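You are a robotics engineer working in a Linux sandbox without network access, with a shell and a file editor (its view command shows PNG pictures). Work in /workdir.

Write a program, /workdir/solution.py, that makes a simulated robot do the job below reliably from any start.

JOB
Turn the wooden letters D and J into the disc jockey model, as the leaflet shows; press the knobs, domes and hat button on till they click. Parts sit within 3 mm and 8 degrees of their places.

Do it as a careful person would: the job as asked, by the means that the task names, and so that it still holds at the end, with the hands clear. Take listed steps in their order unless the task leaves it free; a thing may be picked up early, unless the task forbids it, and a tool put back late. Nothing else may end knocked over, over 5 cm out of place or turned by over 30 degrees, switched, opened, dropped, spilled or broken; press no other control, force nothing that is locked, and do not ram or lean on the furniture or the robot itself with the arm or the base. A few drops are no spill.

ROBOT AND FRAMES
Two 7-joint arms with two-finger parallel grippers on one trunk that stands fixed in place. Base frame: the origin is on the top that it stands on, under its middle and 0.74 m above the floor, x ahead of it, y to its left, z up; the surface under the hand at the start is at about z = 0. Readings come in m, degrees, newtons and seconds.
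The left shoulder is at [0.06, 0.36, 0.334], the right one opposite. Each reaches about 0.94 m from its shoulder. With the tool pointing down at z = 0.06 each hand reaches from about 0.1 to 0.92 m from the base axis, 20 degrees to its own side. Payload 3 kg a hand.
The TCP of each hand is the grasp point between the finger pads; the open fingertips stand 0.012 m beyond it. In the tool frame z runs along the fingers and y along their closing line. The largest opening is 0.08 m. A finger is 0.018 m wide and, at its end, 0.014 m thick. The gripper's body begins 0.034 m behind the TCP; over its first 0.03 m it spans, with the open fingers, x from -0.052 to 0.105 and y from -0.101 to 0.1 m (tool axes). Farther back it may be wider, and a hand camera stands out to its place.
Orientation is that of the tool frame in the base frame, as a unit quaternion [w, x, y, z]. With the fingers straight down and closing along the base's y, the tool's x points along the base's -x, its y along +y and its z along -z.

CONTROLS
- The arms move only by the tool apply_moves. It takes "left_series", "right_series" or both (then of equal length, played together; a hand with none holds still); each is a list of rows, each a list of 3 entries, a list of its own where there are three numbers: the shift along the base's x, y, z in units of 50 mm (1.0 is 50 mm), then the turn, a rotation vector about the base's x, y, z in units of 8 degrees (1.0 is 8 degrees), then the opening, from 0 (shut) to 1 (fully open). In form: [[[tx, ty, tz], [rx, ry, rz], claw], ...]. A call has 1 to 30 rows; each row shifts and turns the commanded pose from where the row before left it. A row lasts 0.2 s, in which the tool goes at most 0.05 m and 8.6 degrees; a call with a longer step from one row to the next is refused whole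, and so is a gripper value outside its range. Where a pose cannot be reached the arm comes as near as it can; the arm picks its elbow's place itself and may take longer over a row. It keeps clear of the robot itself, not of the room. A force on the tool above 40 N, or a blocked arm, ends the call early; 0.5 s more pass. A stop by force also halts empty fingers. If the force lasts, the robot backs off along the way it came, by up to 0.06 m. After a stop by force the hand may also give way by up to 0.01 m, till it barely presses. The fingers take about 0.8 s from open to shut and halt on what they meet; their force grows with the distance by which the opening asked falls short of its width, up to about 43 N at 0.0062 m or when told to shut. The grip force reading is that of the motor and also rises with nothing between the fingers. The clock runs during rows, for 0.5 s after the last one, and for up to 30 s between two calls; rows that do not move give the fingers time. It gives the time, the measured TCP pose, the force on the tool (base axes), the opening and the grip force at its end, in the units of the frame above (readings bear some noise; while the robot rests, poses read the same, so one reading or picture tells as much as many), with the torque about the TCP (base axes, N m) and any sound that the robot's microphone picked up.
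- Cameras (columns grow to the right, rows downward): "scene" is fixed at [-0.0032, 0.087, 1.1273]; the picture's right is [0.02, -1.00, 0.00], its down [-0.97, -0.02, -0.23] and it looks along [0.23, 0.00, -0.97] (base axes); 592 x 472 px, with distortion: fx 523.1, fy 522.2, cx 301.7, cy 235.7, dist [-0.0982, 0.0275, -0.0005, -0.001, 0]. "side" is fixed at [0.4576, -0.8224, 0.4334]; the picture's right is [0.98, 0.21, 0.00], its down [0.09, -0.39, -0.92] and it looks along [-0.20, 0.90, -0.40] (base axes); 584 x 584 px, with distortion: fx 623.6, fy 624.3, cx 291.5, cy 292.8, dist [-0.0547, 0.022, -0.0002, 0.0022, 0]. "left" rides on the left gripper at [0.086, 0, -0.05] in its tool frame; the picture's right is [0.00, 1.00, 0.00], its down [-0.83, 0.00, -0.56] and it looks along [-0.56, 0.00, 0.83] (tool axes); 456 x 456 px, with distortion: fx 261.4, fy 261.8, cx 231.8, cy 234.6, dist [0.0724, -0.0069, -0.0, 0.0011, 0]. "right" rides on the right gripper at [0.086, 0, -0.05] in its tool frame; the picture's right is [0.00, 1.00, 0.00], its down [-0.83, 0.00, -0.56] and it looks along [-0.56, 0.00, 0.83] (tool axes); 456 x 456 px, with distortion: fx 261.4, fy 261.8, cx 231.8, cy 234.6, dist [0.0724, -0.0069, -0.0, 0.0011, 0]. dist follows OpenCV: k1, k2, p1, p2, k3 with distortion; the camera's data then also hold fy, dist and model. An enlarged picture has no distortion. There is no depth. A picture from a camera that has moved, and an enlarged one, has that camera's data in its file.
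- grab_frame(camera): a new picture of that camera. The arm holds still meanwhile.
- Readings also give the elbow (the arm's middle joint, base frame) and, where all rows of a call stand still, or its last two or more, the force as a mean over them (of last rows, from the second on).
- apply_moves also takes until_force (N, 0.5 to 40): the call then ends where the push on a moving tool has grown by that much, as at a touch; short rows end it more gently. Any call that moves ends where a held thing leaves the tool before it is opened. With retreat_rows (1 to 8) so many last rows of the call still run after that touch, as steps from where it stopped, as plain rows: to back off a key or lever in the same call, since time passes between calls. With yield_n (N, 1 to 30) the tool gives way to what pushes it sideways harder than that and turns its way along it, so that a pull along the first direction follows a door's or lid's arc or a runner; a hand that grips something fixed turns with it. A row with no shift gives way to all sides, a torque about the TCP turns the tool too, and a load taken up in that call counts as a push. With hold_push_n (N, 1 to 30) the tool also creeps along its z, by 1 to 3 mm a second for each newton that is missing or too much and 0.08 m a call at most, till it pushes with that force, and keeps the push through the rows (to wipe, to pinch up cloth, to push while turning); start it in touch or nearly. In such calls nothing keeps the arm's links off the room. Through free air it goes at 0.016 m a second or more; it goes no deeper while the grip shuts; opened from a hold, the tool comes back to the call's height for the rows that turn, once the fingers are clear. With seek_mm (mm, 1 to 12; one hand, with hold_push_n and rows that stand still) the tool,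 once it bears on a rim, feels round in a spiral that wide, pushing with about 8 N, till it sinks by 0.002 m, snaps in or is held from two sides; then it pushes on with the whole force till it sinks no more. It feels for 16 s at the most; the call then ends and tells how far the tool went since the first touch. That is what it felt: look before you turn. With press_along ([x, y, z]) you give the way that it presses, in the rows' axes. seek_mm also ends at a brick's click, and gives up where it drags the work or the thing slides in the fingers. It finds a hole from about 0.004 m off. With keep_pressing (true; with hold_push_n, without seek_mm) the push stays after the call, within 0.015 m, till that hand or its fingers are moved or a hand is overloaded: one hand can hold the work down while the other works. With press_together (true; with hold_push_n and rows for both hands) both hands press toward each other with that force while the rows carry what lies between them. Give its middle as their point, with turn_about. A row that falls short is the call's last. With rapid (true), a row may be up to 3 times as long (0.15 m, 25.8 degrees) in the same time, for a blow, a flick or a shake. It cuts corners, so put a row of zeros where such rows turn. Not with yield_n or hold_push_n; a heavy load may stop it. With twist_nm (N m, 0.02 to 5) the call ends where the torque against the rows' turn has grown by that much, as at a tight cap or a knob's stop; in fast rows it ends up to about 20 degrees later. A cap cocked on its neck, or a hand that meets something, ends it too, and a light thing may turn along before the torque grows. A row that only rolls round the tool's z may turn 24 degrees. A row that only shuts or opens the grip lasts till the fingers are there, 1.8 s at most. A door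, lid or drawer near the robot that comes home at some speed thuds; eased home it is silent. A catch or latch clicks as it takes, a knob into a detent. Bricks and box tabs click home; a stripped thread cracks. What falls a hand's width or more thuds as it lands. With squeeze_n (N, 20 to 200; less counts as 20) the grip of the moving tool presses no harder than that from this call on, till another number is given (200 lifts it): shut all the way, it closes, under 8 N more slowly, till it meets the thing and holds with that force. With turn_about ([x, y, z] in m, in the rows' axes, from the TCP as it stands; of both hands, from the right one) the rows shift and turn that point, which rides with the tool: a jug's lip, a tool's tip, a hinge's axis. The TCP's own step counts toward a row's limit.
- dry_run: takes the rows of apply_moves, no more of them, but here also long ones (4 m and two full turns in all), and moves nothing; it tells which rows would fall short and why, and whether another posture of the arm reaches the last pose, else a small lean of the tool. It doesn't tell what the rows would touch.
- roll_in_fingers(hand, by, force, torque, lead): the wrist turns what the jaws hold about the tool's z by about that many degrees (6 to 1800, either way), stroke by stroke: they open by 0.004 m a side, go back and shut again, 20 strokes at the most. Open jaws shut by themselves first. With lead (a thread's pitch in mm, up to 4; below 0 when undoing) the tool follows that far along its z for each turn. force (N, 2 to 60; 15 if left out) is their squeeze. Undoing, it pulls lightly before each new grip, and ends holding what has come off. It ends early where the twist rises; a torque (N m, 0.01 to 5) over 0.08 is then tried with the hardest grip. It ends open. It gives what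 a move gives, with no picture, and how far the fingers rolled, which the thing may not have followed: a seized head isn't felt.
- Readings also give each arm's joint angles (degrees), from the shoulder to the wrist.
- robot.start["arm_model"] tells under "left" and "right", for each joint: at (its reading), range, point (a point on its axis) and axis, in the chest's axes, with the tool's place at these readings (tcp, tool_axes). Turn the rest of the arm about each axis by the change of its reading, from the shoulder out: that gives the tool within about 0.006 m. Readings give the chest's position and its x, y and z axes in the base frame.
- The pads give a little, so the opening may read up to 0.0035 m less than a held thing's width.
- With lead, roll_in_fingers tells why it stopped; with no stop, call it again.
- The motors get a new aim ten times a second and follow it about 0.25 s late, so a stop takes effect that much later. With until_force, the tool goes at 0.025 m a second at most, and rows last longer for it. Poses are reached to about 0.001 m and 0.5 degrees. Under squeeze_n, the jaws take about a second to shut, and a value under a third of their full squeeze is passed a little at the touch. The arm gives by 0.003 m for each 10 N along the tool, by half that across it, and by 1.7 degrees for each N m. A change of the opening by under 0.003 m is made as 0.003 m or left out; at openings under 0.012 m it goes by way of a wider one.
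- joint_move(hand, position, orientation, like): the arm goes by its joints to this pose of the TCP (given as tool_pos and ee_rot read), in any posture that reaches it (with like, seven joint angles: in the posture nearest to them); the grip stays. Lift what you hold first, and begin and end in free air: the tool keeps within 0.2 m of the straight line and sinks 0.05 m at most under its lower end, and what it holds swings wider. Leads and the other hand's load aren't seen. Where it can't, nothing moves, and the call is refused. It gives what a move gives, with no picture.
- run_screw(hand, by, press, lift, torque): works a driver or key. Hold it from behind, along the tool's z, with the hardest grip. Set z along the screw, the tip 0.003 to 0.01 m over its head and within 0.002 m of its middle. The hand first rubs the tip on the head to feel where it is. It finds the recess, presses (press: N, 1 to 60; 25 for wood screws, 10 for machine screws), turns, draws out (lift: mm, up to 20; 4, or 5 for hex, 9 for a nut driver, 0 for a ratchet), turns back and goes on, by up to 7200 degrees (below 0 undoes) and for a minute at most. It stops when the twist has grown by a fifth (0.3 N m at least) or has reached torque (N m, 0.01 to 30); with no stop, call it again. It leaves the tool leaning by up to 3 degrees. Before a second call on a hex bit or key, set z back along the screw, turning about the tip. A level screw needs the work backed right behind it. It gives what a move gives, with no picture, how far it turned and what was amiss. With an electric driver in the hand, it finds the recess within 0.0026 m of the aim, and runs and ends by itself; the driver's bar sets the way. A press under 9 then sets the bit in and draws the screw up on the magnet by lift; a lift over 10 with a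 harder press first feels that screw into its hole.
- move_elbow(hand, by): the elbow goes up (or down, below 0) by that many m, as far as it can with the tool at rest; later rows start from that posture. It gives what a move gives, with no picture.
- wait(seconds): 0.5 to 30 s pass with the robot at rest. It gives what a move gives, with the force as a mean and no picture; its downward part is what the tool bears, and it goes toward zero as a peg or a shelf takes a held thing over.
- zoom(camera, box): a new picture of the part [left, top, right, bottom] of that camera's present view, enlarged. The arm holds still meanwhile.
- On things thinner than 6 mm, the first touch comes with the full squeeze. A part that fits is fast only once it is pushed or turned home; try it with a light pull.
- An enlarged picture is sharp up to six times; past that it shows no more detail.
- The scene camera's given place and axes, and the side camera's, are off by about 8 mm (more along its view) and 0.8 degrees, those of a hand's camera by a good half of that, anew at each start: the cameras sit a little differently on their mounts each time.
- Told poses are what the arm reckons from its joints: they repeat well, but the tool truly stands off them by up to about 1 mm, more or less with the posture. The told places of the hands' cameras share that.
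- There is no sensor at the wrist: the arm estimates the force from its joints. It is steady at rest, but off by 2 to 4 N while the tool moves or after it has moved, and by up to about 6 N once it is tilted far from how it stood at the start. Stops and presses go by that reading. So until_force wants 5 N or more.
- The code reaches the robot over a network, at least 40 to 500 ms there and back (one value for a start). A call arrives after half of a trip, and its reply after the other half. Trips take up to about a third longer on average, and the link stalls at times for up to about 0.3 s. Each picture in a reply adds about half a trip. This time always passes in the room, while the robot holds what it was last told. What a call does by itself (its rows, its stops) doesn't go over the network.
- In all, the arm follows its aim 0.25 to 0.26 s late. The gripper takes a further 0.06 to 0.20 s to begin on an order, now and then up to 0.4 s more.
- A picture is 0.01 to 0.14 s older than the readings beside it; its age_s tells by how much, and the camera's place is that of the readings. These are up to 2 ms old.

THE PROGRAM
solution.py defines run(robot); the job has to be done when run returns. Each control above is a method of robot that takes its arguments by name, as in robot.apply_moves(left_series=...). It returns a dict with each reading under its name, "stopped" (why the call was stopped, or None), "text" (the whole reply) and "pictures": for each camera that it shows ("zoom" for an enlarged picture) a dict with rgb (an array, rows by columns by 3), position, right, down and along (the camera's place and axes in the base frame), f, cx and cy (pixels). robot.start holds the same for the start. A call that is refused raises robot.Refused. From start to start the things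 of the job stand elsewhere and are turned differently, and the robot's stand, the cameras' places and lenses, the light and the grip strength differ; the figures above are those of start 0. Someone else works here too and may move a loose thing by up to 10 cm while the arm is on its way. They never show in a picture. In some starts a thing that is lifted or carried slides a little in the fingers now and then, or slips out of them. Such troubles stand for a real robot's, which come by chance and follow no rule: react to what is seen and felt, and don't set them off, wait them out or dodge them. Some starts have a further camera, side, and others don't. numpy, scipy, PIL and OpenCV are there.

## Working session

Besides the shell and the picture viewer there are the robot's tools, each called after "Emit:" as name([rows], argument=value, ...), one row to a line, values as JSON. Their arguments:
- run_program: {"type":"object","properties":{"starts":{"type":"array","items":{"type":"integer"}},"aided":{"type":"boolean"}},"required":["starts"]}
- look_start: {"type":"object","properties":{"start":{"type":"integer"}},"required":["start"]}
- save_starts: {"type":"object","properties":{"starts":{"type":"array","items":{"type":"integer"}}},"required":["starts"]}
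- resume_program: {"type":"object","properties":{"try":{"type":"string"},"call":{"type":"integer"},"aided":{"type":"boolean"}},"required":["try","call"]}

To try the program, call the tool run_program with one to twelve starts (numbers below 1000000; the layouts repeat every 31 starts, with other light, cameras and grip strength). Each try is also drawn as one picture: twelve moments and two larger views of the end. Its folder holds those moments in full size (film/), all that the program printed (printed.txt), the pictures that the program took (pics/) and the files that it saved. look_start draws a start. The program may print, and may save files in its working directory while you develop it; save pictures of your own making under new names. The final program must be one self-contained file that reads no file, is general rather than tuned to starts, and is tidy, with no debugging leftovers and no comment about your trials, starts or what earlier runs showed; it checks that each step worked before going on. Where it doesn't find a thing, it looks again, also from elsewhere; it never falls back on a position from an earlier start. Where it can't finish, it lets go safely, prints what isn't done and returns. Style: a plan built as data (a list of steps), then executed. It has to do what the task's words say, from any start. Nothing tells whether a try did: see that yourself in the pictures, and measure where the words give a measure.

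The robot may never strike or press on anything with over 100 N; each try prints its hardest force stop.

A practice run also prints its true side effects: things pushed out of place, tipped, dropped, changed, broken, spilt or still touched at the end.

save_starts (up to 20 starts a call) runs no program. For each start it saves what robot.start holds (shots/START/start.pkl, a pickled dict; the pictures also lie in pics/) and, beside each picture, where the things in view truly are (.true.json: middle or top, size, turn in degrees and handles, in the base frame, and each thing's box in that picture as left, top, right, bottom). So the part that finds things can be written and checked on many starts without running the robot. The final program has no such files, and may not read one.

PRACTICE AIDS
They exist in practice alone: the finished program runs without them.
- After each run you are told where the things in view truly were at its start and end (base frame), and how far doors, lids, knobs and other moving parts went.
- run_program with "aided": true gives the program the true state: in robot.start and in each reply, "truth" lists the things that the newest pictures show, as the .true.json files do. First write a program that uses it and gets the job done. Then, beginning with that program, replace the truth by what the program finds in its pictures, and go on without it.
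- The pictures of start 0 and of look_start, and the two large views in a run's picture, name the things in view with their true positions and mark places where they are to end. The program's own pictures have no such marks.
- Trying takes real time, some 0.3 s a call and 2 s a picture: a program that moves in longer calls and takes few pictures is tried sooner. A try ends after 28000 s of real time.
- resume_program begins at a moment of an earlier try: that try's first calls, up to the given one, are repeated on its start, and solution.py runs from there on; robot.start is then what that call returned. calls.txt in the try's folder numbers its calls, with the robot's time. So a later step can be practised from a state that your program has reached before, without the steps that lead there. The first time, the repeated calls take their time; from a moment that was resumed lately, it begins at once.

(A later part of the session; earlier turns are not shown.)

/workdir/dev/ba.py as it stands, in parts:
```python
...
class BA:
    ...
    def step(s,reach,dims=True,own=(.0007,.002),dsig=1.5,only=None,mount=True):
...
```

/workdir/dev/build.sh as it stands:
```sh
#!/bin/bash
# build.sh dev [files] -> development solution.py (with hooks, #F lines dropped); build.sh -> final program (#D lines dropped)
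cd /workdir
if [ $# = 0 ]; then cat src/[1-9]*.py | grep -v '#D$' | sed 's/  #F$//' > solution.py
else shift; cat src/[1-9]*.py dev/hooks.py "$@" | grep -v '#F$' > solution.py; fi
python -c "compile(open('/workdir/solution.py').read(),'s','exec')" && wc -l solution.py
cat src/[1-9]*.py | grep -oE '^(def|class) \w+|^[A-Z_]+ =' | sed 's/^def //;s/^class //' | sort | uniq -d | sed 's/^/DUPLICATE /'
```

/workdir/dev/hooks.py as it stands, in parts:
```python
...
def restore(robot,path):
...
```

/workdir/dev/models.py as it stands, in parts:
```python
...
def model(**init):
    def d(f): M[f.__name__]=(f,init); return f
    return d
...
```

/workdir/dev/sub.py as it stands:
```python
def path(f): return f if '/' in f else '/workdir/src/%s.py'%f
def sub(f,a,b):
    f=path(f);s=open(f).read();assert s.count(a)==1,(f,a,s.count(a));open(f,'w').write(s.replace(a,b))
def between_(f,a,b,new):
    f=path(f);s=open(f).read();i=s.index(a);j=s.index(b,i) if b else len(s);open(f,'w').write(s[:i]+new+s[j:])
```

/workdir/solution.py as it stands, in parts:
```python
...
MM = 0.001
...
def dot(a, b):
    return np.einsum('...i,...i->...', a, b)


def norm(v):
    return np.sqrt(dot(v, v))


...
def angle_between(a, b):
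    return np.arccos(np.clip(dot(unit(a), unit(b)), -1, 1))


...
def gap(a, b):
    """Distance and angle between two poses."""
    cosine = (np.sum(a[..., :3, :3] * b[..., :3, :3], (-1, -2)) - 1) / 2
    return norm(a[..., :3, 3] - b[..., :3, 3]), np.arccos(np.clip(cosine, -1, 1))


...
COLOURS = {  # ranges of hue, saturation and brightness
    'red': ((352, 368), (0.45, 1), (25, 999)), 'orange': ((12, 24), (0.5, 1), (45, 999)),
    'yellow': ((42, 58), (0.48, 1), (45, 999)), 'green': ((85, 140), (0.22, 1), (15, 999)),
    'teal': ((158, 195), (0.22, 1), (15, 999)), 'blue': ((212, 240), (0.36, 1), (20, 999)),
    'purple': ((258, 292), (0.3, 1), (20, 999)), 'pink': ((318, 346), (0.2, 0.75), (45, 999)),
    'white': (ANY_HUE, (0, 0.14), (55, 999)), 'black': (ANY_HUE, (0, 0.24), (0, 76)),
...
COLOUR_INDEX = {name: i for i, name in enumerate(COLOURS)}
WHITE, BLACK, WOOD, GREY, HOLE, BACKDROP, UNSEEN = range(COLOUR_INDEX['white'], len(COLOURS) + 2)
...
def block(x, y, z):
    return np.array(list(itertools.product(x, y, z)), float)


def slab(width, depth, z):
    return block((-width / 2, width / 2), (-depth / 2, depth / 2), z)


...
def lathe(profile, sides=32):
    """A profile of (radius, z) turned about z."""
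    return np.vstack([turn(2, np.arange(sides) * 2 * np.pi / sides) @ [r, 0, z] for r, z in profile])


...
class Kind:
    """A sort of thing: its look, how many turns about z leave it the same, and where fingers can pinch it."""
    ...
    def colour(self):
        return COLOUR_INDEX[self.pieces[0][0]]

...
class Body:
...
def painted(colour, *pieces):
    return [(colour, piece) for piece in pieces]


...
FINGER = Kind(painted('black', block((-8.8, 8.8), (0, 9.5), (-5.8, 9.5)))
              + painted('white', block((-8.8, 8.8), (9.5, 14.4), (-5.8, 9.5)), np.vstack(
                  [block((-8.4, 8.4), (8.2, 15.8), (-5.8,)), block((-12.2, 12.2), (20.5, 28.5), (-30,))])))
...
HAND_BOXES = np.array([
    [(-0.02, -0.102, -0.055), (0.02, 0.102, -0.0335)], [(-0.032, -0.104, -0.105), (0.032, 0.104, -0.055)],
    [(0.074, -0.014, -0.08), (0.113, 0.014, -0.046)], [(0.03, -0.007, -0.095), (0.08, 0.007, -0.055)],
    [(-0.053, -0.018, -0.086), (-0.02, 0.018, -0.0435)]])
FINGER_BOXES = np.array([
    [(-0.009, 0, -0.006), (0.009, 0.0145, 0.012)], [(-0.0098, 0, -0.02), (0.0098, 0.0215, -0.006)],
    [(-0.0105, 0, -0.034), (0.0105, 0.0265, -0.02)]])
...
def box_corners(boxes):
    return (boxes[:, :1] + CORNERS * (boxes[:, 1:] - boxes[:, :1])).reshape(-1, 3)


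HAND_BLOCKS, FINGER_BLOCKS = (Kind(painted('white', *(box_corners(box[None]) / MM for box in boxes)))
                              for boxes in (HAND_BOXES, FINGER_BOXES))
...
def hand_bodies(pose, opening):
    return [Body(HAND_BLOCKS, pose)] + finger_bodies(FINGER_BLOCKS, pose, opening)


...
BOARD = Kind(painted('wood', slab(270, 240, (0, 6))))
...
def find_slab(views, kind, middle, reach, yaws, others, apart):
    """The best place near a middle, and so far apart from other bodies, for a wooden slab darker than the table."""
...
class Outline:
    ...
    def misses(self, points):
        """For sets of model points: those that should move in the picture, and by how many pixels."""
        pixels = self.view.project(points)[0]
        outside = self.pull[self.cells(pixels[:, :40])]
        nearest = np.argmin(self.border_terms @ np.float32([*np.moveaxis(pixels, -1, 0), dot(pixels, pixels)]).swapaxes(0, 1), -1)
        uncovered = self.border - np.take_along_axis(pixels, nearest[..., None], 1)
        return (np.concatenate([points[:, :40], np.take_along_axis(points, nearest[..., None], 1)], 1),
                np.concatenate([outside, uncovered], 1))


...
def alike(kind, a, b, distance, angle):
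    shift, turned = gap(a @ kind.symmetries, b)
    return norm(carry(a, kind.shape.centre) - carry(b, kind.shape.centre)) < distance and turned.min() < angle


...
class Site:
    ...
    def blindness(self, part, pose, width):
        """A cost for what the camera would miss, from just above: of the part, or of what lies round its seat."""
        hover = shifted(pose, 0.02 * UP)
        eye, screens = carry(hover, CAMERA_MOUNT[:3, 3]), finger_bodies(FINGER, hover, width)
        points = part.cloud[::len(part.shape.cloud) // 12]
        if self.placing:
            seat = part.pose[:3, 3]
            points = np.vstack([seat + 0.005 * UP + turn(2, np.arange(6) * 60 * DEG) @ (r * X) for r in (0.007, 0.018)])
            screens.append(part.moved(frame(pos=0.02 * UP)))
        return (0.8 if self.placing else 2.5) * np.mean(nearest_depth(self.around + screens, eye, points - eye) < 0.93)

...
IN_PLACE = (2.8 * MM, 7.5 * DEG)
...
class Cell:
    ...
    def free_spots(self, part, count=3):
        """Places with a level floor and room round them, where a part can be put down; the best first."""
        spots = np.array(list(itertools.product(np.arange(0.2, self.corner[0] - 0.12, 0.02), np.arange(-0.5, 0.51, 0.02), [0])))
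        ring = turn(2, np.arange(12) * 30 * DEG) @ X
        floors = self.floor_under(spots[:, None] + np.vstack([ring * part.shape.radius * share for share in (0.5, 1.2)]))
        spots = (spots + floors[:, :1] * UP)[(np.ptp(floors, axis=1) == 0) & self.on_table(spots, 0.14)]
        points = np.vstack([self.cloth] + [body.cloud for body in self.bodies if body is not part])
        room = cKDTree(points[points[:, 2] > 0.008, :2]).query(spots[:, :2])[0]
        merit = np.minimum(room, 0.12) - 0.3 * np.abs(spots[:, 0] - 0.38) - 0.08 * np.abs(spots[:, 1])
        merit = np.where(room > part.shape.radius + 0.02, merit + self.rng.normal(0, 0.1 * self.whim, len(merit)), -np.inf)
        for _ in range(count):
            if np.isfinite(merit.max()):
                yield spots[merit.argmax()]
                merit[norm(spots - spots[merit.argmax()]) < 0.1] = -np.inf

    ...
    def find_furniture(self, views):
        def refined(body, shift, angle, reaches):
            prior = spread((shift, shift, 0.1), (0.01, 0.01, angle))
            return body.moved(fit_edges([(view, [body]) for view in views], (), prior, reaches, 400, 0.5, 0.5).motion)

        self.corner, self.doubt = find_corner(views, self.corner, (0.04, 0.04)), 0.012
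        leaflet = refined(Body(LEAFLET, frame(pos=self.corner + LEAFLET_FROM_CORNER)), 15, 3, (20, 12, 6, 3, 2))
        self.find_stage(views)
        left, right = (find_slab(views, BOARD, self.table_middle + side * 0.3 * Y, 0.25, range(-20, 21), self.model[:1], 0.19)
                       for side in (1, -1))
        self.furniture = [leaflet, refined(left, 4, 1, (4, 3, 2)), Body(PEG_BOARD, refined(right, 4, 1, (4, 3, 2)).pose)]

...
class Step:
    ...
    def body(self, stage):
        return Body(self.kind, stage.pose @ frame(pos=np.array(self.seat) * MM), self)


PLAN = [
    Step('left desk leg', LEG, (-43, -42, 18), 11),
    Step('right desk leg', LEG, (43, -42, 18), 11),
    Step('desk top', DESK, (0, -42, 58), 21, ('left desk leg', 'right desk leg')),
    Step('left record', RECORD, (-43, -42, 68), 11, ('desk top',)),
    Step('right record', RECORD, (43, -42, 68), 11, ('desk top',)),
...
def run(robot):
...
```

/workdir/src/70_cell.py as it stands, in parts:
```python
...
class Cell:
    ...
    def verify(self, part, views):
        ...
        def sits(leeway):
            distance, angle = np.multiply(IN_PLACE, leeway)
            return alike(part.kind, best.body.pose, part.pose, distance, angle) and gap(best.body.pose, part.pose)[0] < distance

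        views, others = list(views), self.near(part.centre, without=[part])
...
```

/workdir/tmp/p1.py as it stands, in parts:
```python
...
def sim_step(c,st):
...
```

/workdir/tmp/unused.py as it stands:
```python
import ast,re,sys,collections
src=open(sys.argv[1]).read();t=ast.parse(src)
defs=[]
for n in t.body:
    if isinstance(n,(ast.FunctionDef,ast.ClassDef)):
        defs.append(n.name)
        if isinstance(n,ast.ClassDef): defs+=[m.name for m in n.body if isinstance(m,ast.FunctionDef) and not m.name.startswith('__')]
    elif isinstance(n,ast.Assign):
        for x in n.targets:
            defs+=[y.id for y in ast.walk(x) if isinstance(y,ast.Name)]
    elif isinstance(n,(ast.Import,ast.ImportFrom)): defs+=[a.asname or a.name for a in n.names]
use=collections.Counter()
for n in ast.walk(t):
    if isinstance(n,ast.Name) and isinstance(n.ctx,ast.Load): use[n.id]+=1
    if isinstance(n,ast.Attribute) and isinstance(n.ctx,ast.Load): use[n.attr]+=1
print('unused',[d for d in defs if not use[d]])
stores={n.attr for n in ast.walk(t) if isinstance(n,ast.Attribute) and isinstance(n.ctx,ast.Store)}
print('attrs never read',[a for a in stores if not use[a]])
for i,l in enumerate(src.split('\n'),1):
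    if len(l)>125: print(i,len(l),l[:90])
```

```bash
cd /workdir; cat src/60_hand.py; cat src/35_space.py
```

```text
# ----------------------------------------------------------------------------
# A hand with its arm and its camera
# ----------------------------------------------------------------------------

ROW_TIME, ROW_SHIFT, ROW_TURN, MAX_ROWS = 0.2, 0.05, 8 * DEG, 30
TOOL_DOWN = np.diag([-1.0, 1.0, -1.0])
GUARD_FORCE = 10
PAD_GIVE = 0.0042


class Setback(Exception):
    """Something didn't go as planned; the step may be tried again."""


class NoWay(Setback):
    """A setback that casts no doubt on where things are."""


class Hand:
    def __init__(self, cell, side):
        start = cell.robot.start
        self.cell, self.side = cell, side
        self.chain = Chain(side, start)
        self.camera = Camera()
        self.optics = start['pictures'][side]
        self.asked_opening = start[f'{side}_gripper_width']
        self.load = None     # the part between the fingers as last seen, with its pose in the tool frame
        self.gripped = None  # the same as it was gripped, or as it came to rest after a slide
        self.load_width, self.load_in_doubt = 0.0, False
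        self.misfits = 0     # how often the load was brought to its peg
        self.refused = 0     # how many joint moves in a row the controller has turned down
        self.parked = self.calibrated = False
        self.lane = None     # the lane that was entered last
        self.trail = []      # the poses by which the hand gets back into free air, the last one first
        self.shunned = []    # tool poses at which something went wrong
        self.offsets = []    # of the camera's told place from the tool's, in the base frame
        height = (self.optics['position'] - carry(self.told_pose, CAMERA_MOUNT[:3, 3]))[2]
        self.inset = height / self.optics['along'][2] if abs(height) > 0.7 * MM else 0  # the same, along its view
        self.drift = np.eye(4)  # from the tool's pose as read to its pose as the last picture gives it

    def reading(self, name):
        return np.array(self.cell.reply[f'{self.side}_{name}'], float)

    @property
    def other(self):
        return next(hand for hand in self.cell.hands if hand is not self)

    @property
    def q(self):
        return self.chain.from_reading(self.reading('joint angles'))

    @property
    def pose(self):
        return self.told_pose @ self.drift

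    @property
    def told_pose(self):
        return frame(Rotation.from_quat(np.roll(self.reading('ee_rot'), -1)).as_matrix(), self.reading('tool_pos'))

    @property
    def opening(self):
        return float(self.reading('gripper_width'))

    def balls(self, q=None):
        return np.c_[self.chain.balls(self.chain.links(self.q if q is None else q)), BALL_RADIUS]

    def riding_balls(self):
        """Balls in the tool frame round the fingers and what they hold."""
        return np.vstack([finger_balls(self.opening)] + ([load_balls(self.load)] if self.load else []))

    def fingers(self, pose):
        return finger_bodies(FINGER, pose, self.opening)

    # -- seeing

    def snap(self, box):
        """An enlarged picture, placed in the same frame as the arm's own readings."""
        picture = dict(self.cell.call('zoom', camera=self.side, box=[float(b) for b in box])['pictures']['zoom'])
        picture['position'] = picture['position'] - self.inset * np.array(picture['along'])
        if len(self.offsets) < 24:
            self.offsets.append(picture['position'] - carry(self.told_pose, CAMERA_MOUNT[:3, 3]))
        picture['position'] = picture['position'] - np.mean(self.offsets, 0)
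        view = View(picture, self.camera, balls=np.vstack([self.balls()[BALL_LINK < 5], self.other.balls()]))
        self.drift = inverse(self.told_pose) @ view.tool
        view.riders = self.fingers(view.tool) + self.other.fingers(self.other.pose) + [Body(HAND_BLOCKS, self.other.pose)]
        view.riders += [hand.load.moved(hand.pose) for hand in (self.other, self) if hand.load]
        return view

    def zoom_on(self, points, margin):
        """A picture of points with a margin round them."""
        local = carry(inverse(self.pose @ CAMERA_MOUNT @ self.camera.correction), points)
        flat = local[:, :2] / np.maximum(local[:, 2:], 0.02)
        flat *= 1 + self.optics['dist'][0] * np.minimum(np.sum(flat ** 2, 1, keepdims=True), 2)
        size = min(self.optics['rgb'].shape[:2])
        pixels = np.clip(flat * self.optics['f'] + [self.optics['cx'], self.optics['cy']], 0, size)
        half = np.ptp(pixels, axis=0).max() / 2 + margin * self.optics['f'] / max(np.median(local[:, 2]), 0.05)
        half = np.clip(half, size / 12, size / 2)
        middle = np.clip((pixels.min(0) + pixels.max(0)) / 2, half, size - half)
        return self.snap([*(middle - half), *(middle + half)])

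    def tiles(self, count):
        step = min(self.optics['rgb'].shape[:2]) / count
        return [self.snap(np.array([i, j, i + 1, j + 1]) * step) for i in range(count) for j in range(count)]

    def calibrate(self):
        """Finds how the camera sits on the hand from the fingers, at two openings."""
        sightings = []
        for opening in (0.02, MAX_OPENING):
            self.grip(opening)
            for index, finger in enumerate(self.fingers(self.pose)):
                view = self.zoom_on(carry(finger.pose, [[0, 0.007, 0]]), 0.023)
                sightings.append((view, self.fingers(view.tool)))
                view.riders = []
        fits = []
        for depth in (0, -9 * MM, 9 * MM):
            self.camera.correction = frame(pos=depth * Z)
            for reaches in ((9, 6, 4, 2.5), (3, 1.5, 0.8, 0.4, 0.4)):
                fit = fit_edges(sightings, prior=spread(0.05, 0.01), reaches=reaches, wobble=0.05, blur=0.25, learn=True)
                self.camera.correction = fit.lesson[0]
            fits.append(fit)
        fit = max(fits, key=lambda fit: fit.share)
        self.camera.correction, self.camera.covariance = fit.lesson[0], fit.lesson[1] * 2
        whites = []
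        for view, fingers in sightings:
            pixels = np.argwhere(np.ones(view.size // 8)) * 8
            for finger in fingers:
                _, normals, colours = trace_body(finger, view.eye, view.rays(pixels))
                facing = (colours == WHITE) & (normals @ finger.pose[:3, :3].T @ view.tool[:3, 0] > 0.7)
                whites.append(view.raw[tuple(pixels[facing].T[::-1])] + 1.0)
        whites = np.vstack(whites)
        self.camera.gain = np.float32(np.median(whites.mean(1, keepdims=True) / whites, 0).clip(0.85, 1.18))
        self.calibrated = True

    # -- moving

    def rows(self, shift, rotation, count):
        claw = float(np.clip(self.asked_opening / MAX_OPENING, 0, 1))
        return [[(shift / count / ROW_SHIFT).tolist(), (rotation / count / ROW_TURN).tolist(), claw]] * count

    def command(self, name, **arguments):
        """Moves the arm, and notices if its load has gone."""
        self.parked, self.cell.active = False, self
        reply = self.cell.call(name, **arguments)
        if reply['stopped'] and arguments.get('until_force') not in (5, 9, 18, 31): say('   stopped', self.side, reply['stopped'], self.pose[:3, 3].round(3), self.reading('contact_force'), self.q.round(2))  #D
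        if self.load and self.opening < self.load_width - PAD_GIVE:
            self.load = None
            raise Setback(f'a part has slipped out of the {self.side} hand')
        return reply

    def play(self, rows, **options):
        return self.command('apply_moves', **{f'{self.side}_series': rows}, **options)

    def grip(self, opening):
        self.asked_opening = min(opening, MAX_OPENING)
        return self.play(self.rows(np.zeros(3), np.zeros(3), 1))

    def glide(self, goal, speed=0.15, **options):
        """Moves the tool straight to a pose; gives the reason if the move was stopped."""
        shift, rotation = steps_between(self.pose, goal)
        count = max(1, int(np.ceil(max(norm(shift) / (speed * ROW_TIME), norm(rotation) / (0.8 * ROW_TURN)))))
        rows = self.rows(shift, rotation, count)
        for first in range(0, count, MAX_ROWS):
            stopped = self.play(rows[first:first + MAX_ROWS], **options)['stopped']
            if stopped:
                return stopped

    def creep(self, goal):
        """Moves slowly along a lane, where nothing should be in the way."""
        self.trail.append(self.pose)
        if self.glide(goal, 0.025, until_force=GUARD_FORCE) or gap(self.pose, goal)[0] > 3 * MM:
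            raise Setback(f'the {self.side} hand met something')

    def back_out(self):
        """Follows the trail into free air, gently at first."""
        stops = 0
        while self.trail and stops < 4:
            goal = self.trail[-1]
            distance = gap(self.pose, goal)[0]
            if distance > 15 * MM and (stops or len(self.trail) > 1):
                self.glide(between(self.pose, goal, 6 * MM / distance), 0.015)
            if self.glide(goal, 0.06 / (1 + stops)):
                stops += 1
            else:
                self.trail.pop()

    def can_follow(self, space, way):
        rows = [self.rows(*steps_between(a, b), 1)[0] for a, b in zip([self.pose] + way, way)]
        trial = self.cell.call('dry_run', **{f'{self.side}_series': rows})
        cost = follow_ways(self.chain, space, self.q[None], [way], 0.003)[1][0]
        if cost > 1 or 'every row is in reach' not in trial['text']: say('   dry', trial['text'], cost, self.q.round(2))  #D
        return np.isfinite(cost) and 'every row is in reach' in trial['text']

    def enter(self, lane):
        """Goes to the entry of a lane, in a posture from which the arm can follow it."""
        self.other.park(lane.part.centre)
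        self.lane, self.cell.active = lane, self
        space, tried = self.cell.space(self), []
        for q in lane.postures:
            if len(tried) < 5 and all(travel_of(q, other) > 0.12 for other in tried):
                tried.append(q)
                inward = [*lane.ways[0][::-1], lane.pose, *lane.ways[1]]
                if self.travel(space, q) and self.can_follow(space, inward):
                    return
        self.cell.refusals += 1
        raise NoWay(f'the {self.side} arm finds no way there')

    def postures(self, space, poses, costs, extra, samples=24):
        """Postures clear of everything that reach any of the poses, with the pose's index, the best first."""
        q, valid = self.chain.solve(poses, samples)
        valid &= self.chain.margin(q) > 6 * DEG
        which, q = np.nonzero(valid)[0], q[valid]
        order = np.argsort(np.asarray(costs)[which] + self.chain.awkwardness(q) + 0.3 * travel_of(q, self.q))[:3000]
        for batch in np.array_split(order, len(order) // 100 + 1):
            if len(batch):
                room, own = space.arm_gaps(self.chain, q[batch], extra)
                yield from ((q[i], which[i]) for i in batch[(room > 0.025) & (own > 0.04)])

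    def swing_to(self, q):
        """Goes to a posture by the joints; tells whether the controller agreed."""
        pose = self.chain.tool(q)
        try:
            reply = self.command('joint_move', hand=self.side, position=pose[:3, 3].tolist(),
                                 orientation=np.roll(Rotation.from_matrix(pose[:3, :3]).as_quat(), 1).tolist(),
                                 like=self.chain.to_reading(q))
        except self.cell.robot.Refused:
            self.refused += 1
            return False
        self.refused = 0
        if reply['stopped']:
            raise Setback(f'the {self.side} arm was stopped on its way: {reply["stopped"]}')
        return True

    def edge_to(self, space, q):
        """Goes most of the way to a posture by the joints and the rest by rows, which may pass nearer to the robot."""
        start = self.q
        for rest in (0.2, 0.45):
            near = q + (start - q) * min(1, rest / travel_of(start, q))
            if travel_of(start, near) < 0.01 or self.swing_to(near):
                way = list(self.chain.tool(np.linspace(near, q, 4)[1:]))
                return (travel_of(self.q, near) < 0.2 and self.can_follow(space, way)
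                        and not any(self.glide(pose, 0.08) for pose in way))
        return False

    def work_loose(self, space):
        """Leaves a posture from which the controller turns everything down, for an easier one close by."""
        start, riders = self.q, self.riding_balls()
        motions = self.cell.rng.normal([0, 0, 0.05, 0, 0, 0], [0.05, 0.05, 0.03, 0.3, 0.3, 0.3], (100, 6))
        q, fine = self.chain.follow(np.tile(start, (100, 1)), nudged(self.pose, motions, self.pose[:3, 3]))
        room, own = space.arm_gaps(self.chain, q, riders)
        usable = fine & (room > 0.03) & (travel_of(start, q) < 0.8)
        costs = self.chain.awkwardness(q) - 20 * np.minimum(own, 0.08)
        for goal in q[usable][np.argsort(costs[usable])[:8]]:
            if len(find_route(self.chain, space, start, goal, riders, self.cell.rng) or ()) == 1:
                way = list(self.chain.tool(np.linspace(start, goal, 5)[1:]))
                if self.swing_to(goal) or (self.can_follow(space, way) and not any(self.glide(pose, 0.08) for pose in way)):
                    break
        say('   worked loose', self.side, start.round(2), self.q.round(2))  #D
        self.refused = 0

    def travel(self, space, goal):
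        """Goes to a posture through free air; tells whether it got there."""
        if self.refused > 4:
            self.work_loose(space)
        route = find_route(self.chain, space, self.q, goal, self.riding_balls(), self.cell.rng)
        return route is not None and all(
            (self.swing_to(q) or self.edge_to(space, q)) and travel_of(self.q, q) < 0.45 for q in route)

    def go_to_any(self, poses, costs):
        """Goes to the best of several tool poses; gives its index, or None."""
        space, tried = self.cell.space(self), []
        for q, index in self.postures(space, poses, costs, self.riding_balls()):
            if all(travel_of(q, other) > 0.15 for other in tried):
                if self.travel(space, q):
                    return index
                tried.append(q)
                if len(tried) == 6:
                    break

    def rest_postures(self):
        """Folded high over the shoulder, the most outward first, then with the upper arm twisted; a load stays over the table."""
        outward = 1 if self.side == 'left' else -1
        return np.array([(outward * (heading - twist), lean, outward * twist, bend, 0, 92, roll)
                         for twist, lean, bend in ((0, -43, -129), (40, -25, -112), (75, -20, -105))
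                         for heading in range(15 if self.load else 75, -16, -15) for roll in (0, 90, -90)]) * DEG

    def headroom(self, q, work):
        """How far, as far as it matters, a posture keeps from the air over a place where the other hand works."""
        column = np.r_[work[:2], 0] + np.outer((0.25, 0.32, 0.39), UP)
        gaps = norm(self.chain.balls(self.chain.links(q))[..., None, :] - column) - BALL_RADIUS[:, None]
        return np.minimum(gaps.min((-1, -2)), 0.12)

    def rest_posture(self, work):
        cell = self.cell
        space = Space(cell.mounts + cell.furniture, cell.cloth, cell.corner - cell.doubt, np.array([[9.0, 0, 0, 0]]))
        q = self.rest_postures()
        room = np.minimum(space.arm_gaps(self.chain, q, self.riding_balls())[0], 0.035)
        return q[np.argmax(5 * room + self.headroom(q, work) - 0.003 * np.abs(q[:, 2]))]

    def park(self, work=X):
        """Takes the arm out of the way of the other, which is to work at a place."""
        goal = self.rest_posture(work)
        if not self.parked or self.headroom(self.q, work) < self.headroom(goal, work) - 0.02:
            if not any(self.travel(self.cell.space(self), goal) for _ in range(2)) and not self.parked:
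                poses = shifted(self.chain.tool(goal), self.cell.rng.normal(0, 0.03, (20, 3)))
                if self.go_to_any(poses, np.zeros(len(poses))) is None:
                    raise NoWay(f'the {self.side} arm finds no way to its rest')
            self.parked = True


def camera_poses(point, directions, distances, leans):
    """Tool poses from which the camera sees a point from the given directions, so many degrees off the tool's z."""
    poses, origins = [], []
    for index, direction in enumerate(directions):
        for lean in leans:
            upright_rot = rot_onto(turn(1, -lean * DEG) @ Z, -direction)
            rots = rot_of(np.outer(np.arange(12) * 30 * DEG, direction)) @ upright_rot
            for distance in distances:
                poses.append(frame(rots, point + distance * direction - rots @ CAMERA_MOUNT[:3, 3]))
                origins += [(index, distance)] * 12
    poses, origins = np.concatenate(poses), np.array(origins)
    return poses, origins[:, 0].astype(int), origins[:, 1]

# ----------------------------------------------------------------------------
# Free space and routes through it
# ----------------------------------------------------------------------------

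MAX_OPENING = 0.08
TRAVEL_HEIGHT = 0.095  # above any loose part, wherever it may have been put
WRIST_RIM = 0.014      # by which the wrist's housing stands out of its balls
# Boxes (low, high) in the tool frame; those of a finger count y from its pad outward.
HAND_BOXES = np.array([
    [(-0.02, -0.102, -0.055), (0.02, 0.102, -0.0335)], [(-0.032, -0.104, -0.105), (0.032, 0.104, -0.055)],
    [(0.074, -0.014, -0.08), (0.113, 0.014, -0.046)], [(0.03, -0.007, -0.095), (0.08, 0.007, -0.055)],
    [(-0.053, -0.018, -0.086), (-0.02, 0.018, -0.0435)]])
FINGER_BOXES = np.array([
    [(-0.009, 0, -0.006), (0.009, 0.0145, 0.012)], [(-0.0098, 0, -0.02), (0.0098, 0.0215, -0.006)],
    [(-0.0105, 0, -0.034), (0.0105, 0.0265, -0.02)]])
CORNERS = np.array(list(itertools.product((0, 1), repeat=3)))


def box_corners(boxes):
    return (boxes[:, :1] + CORNERS * (boxes[:, 1:] - boxes[:, :1])).reshape(-1, 3)


HAND_BLOCKS, FINGER_BLOCKS = (Kind(painted('white', *(box_corners(box[None]) / MM for box in boxes)))
                              for boxes in (HAND_BOXES, FINGER_BOXES))


def finger_balls(opening):
    return np.array([(0, s * (opening / 2 + y), z, r) for s in (1, -1)
                     for y, z, r in ((0.007, 0.003, 0.013), (0.013, -0.02, 0.016))])


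def load_balls(load):
    cloud = load.cloud
    cells = cloud[np.unique(np.round(cloud / 0.016), axis=0, return_index=True)[1]]
    return np.c_[cells, np.full(len(cells), 0.012)]


def hand_bodies(pose, opening):
    return [Body(HAND_BLOCKS, pose)] + finger_bodies(FINGER_BLOCKS, pose, opening)


def finger_bodies(kind, pose, opening):
    return [Body(kind, pose @ frame(turn(2, angle)) @ frame(pos=opening / 2 * Y)) for angle in (0, np.pi)]


def hand_distances(points, pose, opening):
    """The least distance from points to the fingers, and to the rest of the hand, exact up to a centimetre."""
    x, y, z = pose[:3, :3].T.astype(np.float32) @ points.T - (pose[:3, 3] @ pose[:3, :3]).astype(np.float32)[:, None]
    y = np.abs(y)
    by_finger = (np.abs(x) < 0.02) & (z < 0.022) & (z > -0.044) & (y < opening / 2 + 0.036)
    by_hand = (z < -0.023) & (z > -0.115) & (x > -0.063) & (x < 0.123) & (y < 0.114)
    return [box_distance(np.c_[x[near], y[near] - inset, z[near]][:, None], boxes[:, 0], boxes[:, 1]).min(initial=0.01)
            for near, inset, boxes in ((by_finger, opening / 2, FINGER_BOXES), (by_hand, 0, HAND_BOXES))]


class Space:
    """What one arm has to keep clear of: bodies, loose points, the table, two walls and the other arm's balls."""

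    def __init__(self, bodies, points, corner, other_balls):
        self.bodies, self.corner, self.other_balls = bodies, corner[:2], other_balls
        self.points = np.vstack([points] + [body.cloud for body in bodies]).astype(np.float32)

    @cached_property
    def tree(self):
        return cKDTree(self.points)

    def bounds_gap(self, points):
        return np.minimum(points[..., 2], (self.corner - points[..., :2]).min(-1))

    def arm_gaps(self, chain, q, extra=None):
        """Gaps of the arm to the room and to the robot; extra balls on the tool bring the hand into the first."""
        links = chain.links(q)
        centres, riders = chain.balls(links), finger_balls(0.04) if extra is None else extra
        balls = np.concatenate([centres, carry(links[:, 8], riders[:, :3])], 1)
        radii = np.r_[BALL_RADIUS, riders[:, 3]]
        i, j = np.nonzero(np.c_[SELF_PAIRS, np.repeat(BALL_LINK[:, None] <= 4, len(riders), 1)])
        own = (norm(balls[:, i] - balls[:, j]) - BALL_RADIUS[i] - radii[j]).min(-1)
        moving = np.r_[~ON_SHOULDER, np.ones(len(riders), bool)]
        other = self.other_balls
        square = ((balls[:, moving] ** 2).sum(-1)[..., None] + (other[:, :3] ** 2).sum(-1)
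                  - 2 * balls[:, moving] @ other[:, :3].T)
        own = np.minimum(own, (np.sqrt(np.maximum(square, 0)) - other[:, 3] - radii[moving, None]).min((1, 2)))
        if extra is None:
            moving &= np.r_[~ON_HAND, np.zeros(len(riders), bool)]
        near = np.minimum(self.tree.query(balls[:, moving], distance_upper_bound=0.11)[0], self.bounds_gap(balls[:, moving]))
        radii[:len(BALLS)] += WRIST_RIM * ON_WRIST
        return (near - radii[moving]).min(-1), own

    def clear_above(self, pose, extra):
        """The pose raised until the hand, with extra balls on it, is in free air."""
        balls, lifts = np.vstack([BALLS[BALL_LINK == 8, 1:], extra]), np.arange(0, 0.2, 0.01)
        centres = carry(pose, balls[:, :3]) + lifts[:, None, None] * UP
        gaps = np.minimum(self.tree.query(centres, distance_upper_bound=0.08)[0], centres[..., 2] - TRAVEL_HEIGHT + 0.015)
        return shifted(pose, lifts[np.argmax(np.minimum((gaps - balls[:, 3]).min(1), 0.015))] * UP)

    def hand_gaps(self, pose, opening):
        """The gaps of the fingers and of the hand's body to the surroundings, exact up to a centimetre."""
        tips = box_corners(FINGER_BOXES) + Y * opening / 2
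        tips, hand = carry(pose, np.vstack([tips, tips * [1, -1, 1]])), carry(pose, box_corners(HAND_BOXES))
        gaps = np.minimum([self.bounds_gap(tips).min(), self.bounds_gap(hand).min()],
                          hand_distances(self.points, pose, opening))
        for body in self.bodies:
            if body.shape.radius > 0.06:
                gaps[0] = min(gaps[0], body.shape.depth(carry(inverse(body.pose), tips)).min())
        return gaps


def travel_of(a, b):
    """Roughly how far, in metres, the arm's far end sweeps between two postures."""
    return np.abs(a - b) @ [0.6, 0.6, 0.45, 0.45, 0.25, 0.25, 0.12]


def find_route(chain, space, start, goal, extra, rng):
    """Postures to pass from start to goal over the table, straight in the joints from each to the next, or None."""
    def lowest(q):
        hand = np.vstack([BALLS[ON_HAND, 1:], extra])
        return (carry(chain.tool(q), hand[:, :3])[..., 2] - hand[:, 3]).min(-1)

    ends = np.array([start, goal])
    end_poses = chain.tool(ends)
    end_gaps, end_own = space.arm_gaps(chain, ends, extra)
    end_gaps, least_own = np.minimum(end_gaps, 0.022) - 0.003, min(0.03, end_own.min() - 0.004)
    least_height = min(TRAVEL_HEIGHT, lowest(ends).min()) - 0.01
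    near_corner = np.minimum([0.1, space.corner[1] - TABLE[1] + 0.15], end_poses[:, :2, 3].min(0) - 0.04)

    def free_share(a, b):
        q = np.linspace(a, b, int(travel_of(a, b) / 0.03) + 3)
        poses = chain.tool(q)
        distances, angles = gap(poses[:, None], end_poses)
        need = np.minimum(0.032, (end_gaps + 0.15 * distances + 0.02 * angles).min(1))
        room, own = space.arm_gaps(chain, q, extra)
        strays = (lowest(q) < least_height) | np.any(poses[:, :2, 3] < near_corner, 1)
        blocked = np.nonzero((room < need) | (own < least_own) | strays)[0]
        return 1.0 if not len(blocked) else max(0, blocked[0] - 1) / len(q)

    def free(a, b):
        return free_share(a, b) == 1

    def raised():
        for height in (0.05, 0.1, 0.17, 0.25):
            lifted, fine = chain.follow(ends, shifted(chain.tool(ends), height * UP))
            middle = ends.mean(0, keepdims=True)
            middle, middle_fine = chain.follow(middle, shifted(chain.tool(middle), height * UP))
            for vias, usable in ((middle, middle_fine[0]), (lifted[:1], fine[0]), (lifted[1:], fine[1]),
                                 (lifted, fine.all())):
                path = [start, *vias, goal]
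                if usable and all(free(a, b) for a, b in zip(path, path[1:])):
                    return path

    def grown():
        trees = [[[start]], [[goal]]]
        for attempt in range(400):
            aim = ends[0] + rng.random() * (ends[1] - ends[0]) if attempt % 3 else chain.rest
            aim = np.clip(aim + rng.normal(0, 0.3 + attempt / 300, 7), chain.low + 0.05, chain.high - 0.05)
            tips = {}
            for side in (attempt % 2, 1 - attempt % 2):
                branch = min(trees[side], key=lambda b: travel_of(b[-1], aim))
                share = free_share(branch[-1], aim)
                if share == 0:
                    break
                aim = branch[-1] + share * (aim - branch[-1])
                tips[side] = branch + [aim]
                trees[side].append(tips[side])
                if len(tips) == 2 and share == 1:
                    return tips[0] + tips[1][-2::-1]

    path = [start, goal] if free(start, goal) else raised() or grown()
    if path is None:
        return None
    short, i = [start], 0
    while i < len(path) - 1:
        i = next((j for j in range(len(path) - 1, i + 1, -1) if free(path[i], path[j])), i + 1)
        short.append(path[i])
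    return [q for a, b in zip(short, short[1:]) for q in gentle_legs(chain, a, b)]


def gentle_legs(chain, a, b):
    """Splits a joint move until the tool neither swings wide of the straight line nor dips."""
    places = chain.tool(np.linspace(a, b, 11))[:, :3, 3]
    if (norm(places - np.linspace(places[0], places[-1], 11)).max() < 0.12
            and places[:, 2].min() > min(places[0, 2], places[-1, 2]) - 0.03):
        return [b]
    return gentle_legs(chain, a, (a + b) / 2) + gentle_legs(chain, (a + b) / 2, b)
```

```bash
cd /workdir; grep -n "GREY" src/*.py; grep -n -B3 -A3 "near = (angle_between" src/*.py; grep -n -B3 -A3 "^FOOT" src/*.py; head -30 src/10_geometry.py
```

```text
src/15_colours.py:15:WHITE, BLACK, WOOD, GREY, HOLE, BACKDROP, UNSEEN = range(COLOUR_INDEX['white'], len(COLOURS) + 2)
src/40_edges.py-95-    middle = unit(rays.mean(0))
src/40_edges.py-96-    width = np.arccos(min(1, (unit(rays) @ middle).min()))
src/40_edges.py-97-    centres, radii = np.array([body.centre for body in bodies]) - eye, np.array([body.shape.radius for body in bodies])
src/40_edges.py:98:    near = (angle_between(centres, middle) < width + np.arcsin(np.minimum(1, radii / norm(centres)))) | (radii > norm(centres))
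src/40_edges.py-99-    return list(itertools.compress(bodies, near))
src/40_edges.py-100-
src/40_edges.py-101-
src/55_room.py-6-TABLE = np.array([0.8, 1.4])
src/55_room.py-7-TRUNK = Kind(painted('black', lathe([(50, 0), (50, 80)]), block((-100, 75), (-30, 30), (80, 108)),
src/55_room.py-8-                     *limb([(0, 0, 100), (-200, 0, 900)], 24)))
src/55_room.py:9:FOOT = Kind(painted('white', lathe([(74, 0), (74, 15), (60, 130)]), np.vstack([block((-155, -10), (-98, 98), (0, 18)), slab(90, 130, (0, 18))])))
src/55_room.py-10-LEAFLET = Kind(painted('white', block((0, 200), (-210, 210), (0, 4)), prism([(0, 4), (5, 4), (165, 259), (161, 262)], 420),
src/55_room.py-11-                       prism([(130, 200), (180, 4), (190, 4), (136, 208)], 330)))
src/55_room.py-12-LEAFLET_FROM_CORNER = np.array([-0.211, -0.7, 0])
import itertools
from collections import Counter
from contextlib import contextmanager
from dataclasses import dataclass
from functools import cached_property, lru_cache

import cv2
import numpy as np
from scipy import ndimage
from scipy.spatial import ConvexHull, cKDTree
from scipy.spatial.transform import Rotation

cv2.setNumThreads(0)

MM = 0.001
DEG = np.pi / 180
UP = np.array([0.0, 0.0, 1.0])


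# ----------------------------------------------------------------------------
# Frames
# ----------------------------------------------------------------------------

def frame(rot=None, pos=None):
    """A 4 x 4 pose (or a stack of them) from a rotation and a position."""
    rot = np.eye(3) if rot is None else np.asarray(rot, float)
    pos = np.zeros(3) if pos is None else np.asarray(pos, float)
    out = np.zeros(np.broadcast_shapes(rot.shape[:-2], pos.shape[:-1]) + (4, 4))
    out[..., :3, :3], out[..., :3, 3], out[..., 3, 3] = rot, pos, 1
    return out
```

```bash
cd /workdir; cat > /tmp/ed.py <<'E'
from sub import *
sub('15_colours',"WHITE, BLACK, WOOD, GREY, HOLE, BACKDROP, UNSEEN = range(COLOUR_INDEX['white'], len(COLOURS) + 2)",
"""WHITE, BLACK, WOOD, HOLE = (COLOUR_INDEX[name] for name in ('white', 'black', 'wood', 'hole'))
BACKDROP, UNSEEN = len(COLOURS), len(COLOURS) + 1""")
sub('40_edges',"""    near = (angle_between(centres, middle) < width + np.arcsin(np.minimum(1, radii / norm(centres)))) | (radii > norm(centres))
""","""    sines = radii / norm(centres)
    near = (angle_between(centres, middle) < width + np.arcsin(np.minimum(1, sines))) | (sines > 1)
""")
sub('55_room',"""FOOT = Kind(painted('white', lathe([(74, 0), (74, 15), (60, 130)]), np.vstack([block((-155, -10), (-98, 98), (0, 18)), slab(90, 130, (0, 18))])))
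""","""FOOT = Kind(painted('white', lathe([(74, 0), (74, 15), (60, 130)]),
                    np.vstack([block((-155, -10), (-98, 98), (0, 18)), slab(90, 130, (0, 18))])))
""")
sub('35_space',"""HAND_BLOCKS, FINGER_BLOCKS = (Kind(painted('white', *(box_corners(box[None]) / MM for box in boxes)))
                              for boxes in (HAND_BOXES, FINGER_BOXES))
""","""HAND_BLOCKS = Kind(painted('white', *(box_corners(box[None]) / MM for box in HAND_BOXES)))
""")
sub('35_space',"""def hand_bodies(pose, opening):
    return [Body(HAND_BLOCKS, pose)] + finger_bodies(FINGER_BLOCKS, pose, opening)


def finger_bodies(kind, pose, opening):
    return [Body(kind, pose""","""def finger_bodies(pose, opening):
    return [Body(FINGER, pose""")
sub('60_hand',"finger_bodies(FINGER, pose, self.opening)","finger_bodies(pose, self.opening)")
sub('65_reach',"finger_bodies(FINGER, hover, width)","finger_bodies(hover, width)")
sub('58_search',"""        nearest = np.argmin(self.border_terms @ np.float32([*np.moveaxis(pixels, -1, 0), dot(pixels, pixels)]).swapaxes(0, 1), -1)
""","""        pixel_terms = np.float32([*np.moveaxis(pixels, -1, 0), dot(pixels, pixels)]).swapaxes(0, 1)
        nearest = np.argmin(self.border_terms @ pixel_terms, -1)
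""")
sub('60_hand','''        """Folded high over the shoulder, the most outward first, then with the upper arm twisted; a load stays over the table."""
''','''        """Folded high over the shoulder, outward ones first, then twisted ones; a load stays over the table."""
''')
sub('70_cell',"""        spots = np.array(list(itertools.product(np.arange(0.2, self.corner[0] - 0.12, 0.02), np.arange(-0.5, 0.51, 0.02), [0])))
""","""        spots = np.mgrid[0.2:self.corner[0] - 0.12:0.02, -0.5:0.51:0.02, :1].reshape(3, -1).T
""")
sub('70_cell',"""        left, right = (find_slab(views, BOARD, self.table_middle + side * 0.3 * Y, 0.25, range(-20, 21), self.model[:1], 0.19)
                       for side in (1, -1))
""","""        left, right = (find_slab(views, BOARD, self.table_middle + y * Y, 0.25, range(-20, 21), self.model[:1], 0.19)
                       for y in (0.3, -0.3))
""")
sub('70_cell',"""            distance, angle = np.multiply(IN_PLACE, leeway)
            return alike(part.kind, best.body.pose, part.pose, distance, angle) and gap(best.body.pose, part.pose)[0] < distance
""","""            seen, (distance, angle) = best.body.pose, np.multiply(IN_PLACE, leeway)
            return alike(part.kind, seen, part.pose, distance, angle) and gap(seen, part.pose)[0] < distance
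""")
sub('10_geometry',"import itertools\n",'''"""Builds the wooden disc jockey model from its kit.

Each part is described as a few convex pieces of known size and colour. The hands' cameras find the parts by their paint
and locate them by their edges. PLAN lists the leaflet's steps; run() works through it, always on the first open step.
For each, a grasp is chosen that serves both where the part lies and where it goes, with stops on the table for turning
it over if need be. The part is steered onto its peg picture by picture, pushed home and looked at.

Lengths are in metres and angles in radians, except in the descriptions of shapes, which are in millimetres.
"""
import itertools
''')
E
PYTHONPATH=dev python /tmp/ed.py; grep -n "finger_bodies" src/*.py dev/hooks.py; dev/build.sh; python tmp/unused.py solution.py; dev/build.sh dev; rm -rf /tmp/src_038; cp -r src /tmp/src_038; python - <<'E'
import sys;sys.path.insert(0,'/workdir/tmp')
from p1 import *
c=restore(None,'runs/037_start50/cp_s8.pkl')
print(list(c.free_spots(c.loose[0])))
st=PLAN[9];print(sim_step(c,st))
E
```

```text
src/35_space.py:38:def finger_bodies(pose, opening):
src/60_hand.py:73:        return finger_bodies(pose, self.opening)
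src/65_reach.py:217:        eye, screens = carry(hover, CAMERA_MOUNT[:3, 3]), finger_bodies(hover, width)
3206 solution.py
unused []
attrs never read []
3300 solution.py
[array([0.38, 0.36, 0.  ]), array([0.28 , 0.18 , 0.006]), array([0.3 , 0.28, 0.  ])]
(' | (241,-455,30.3)y-90 r 2.0 w72 45/45 24s', False)
```

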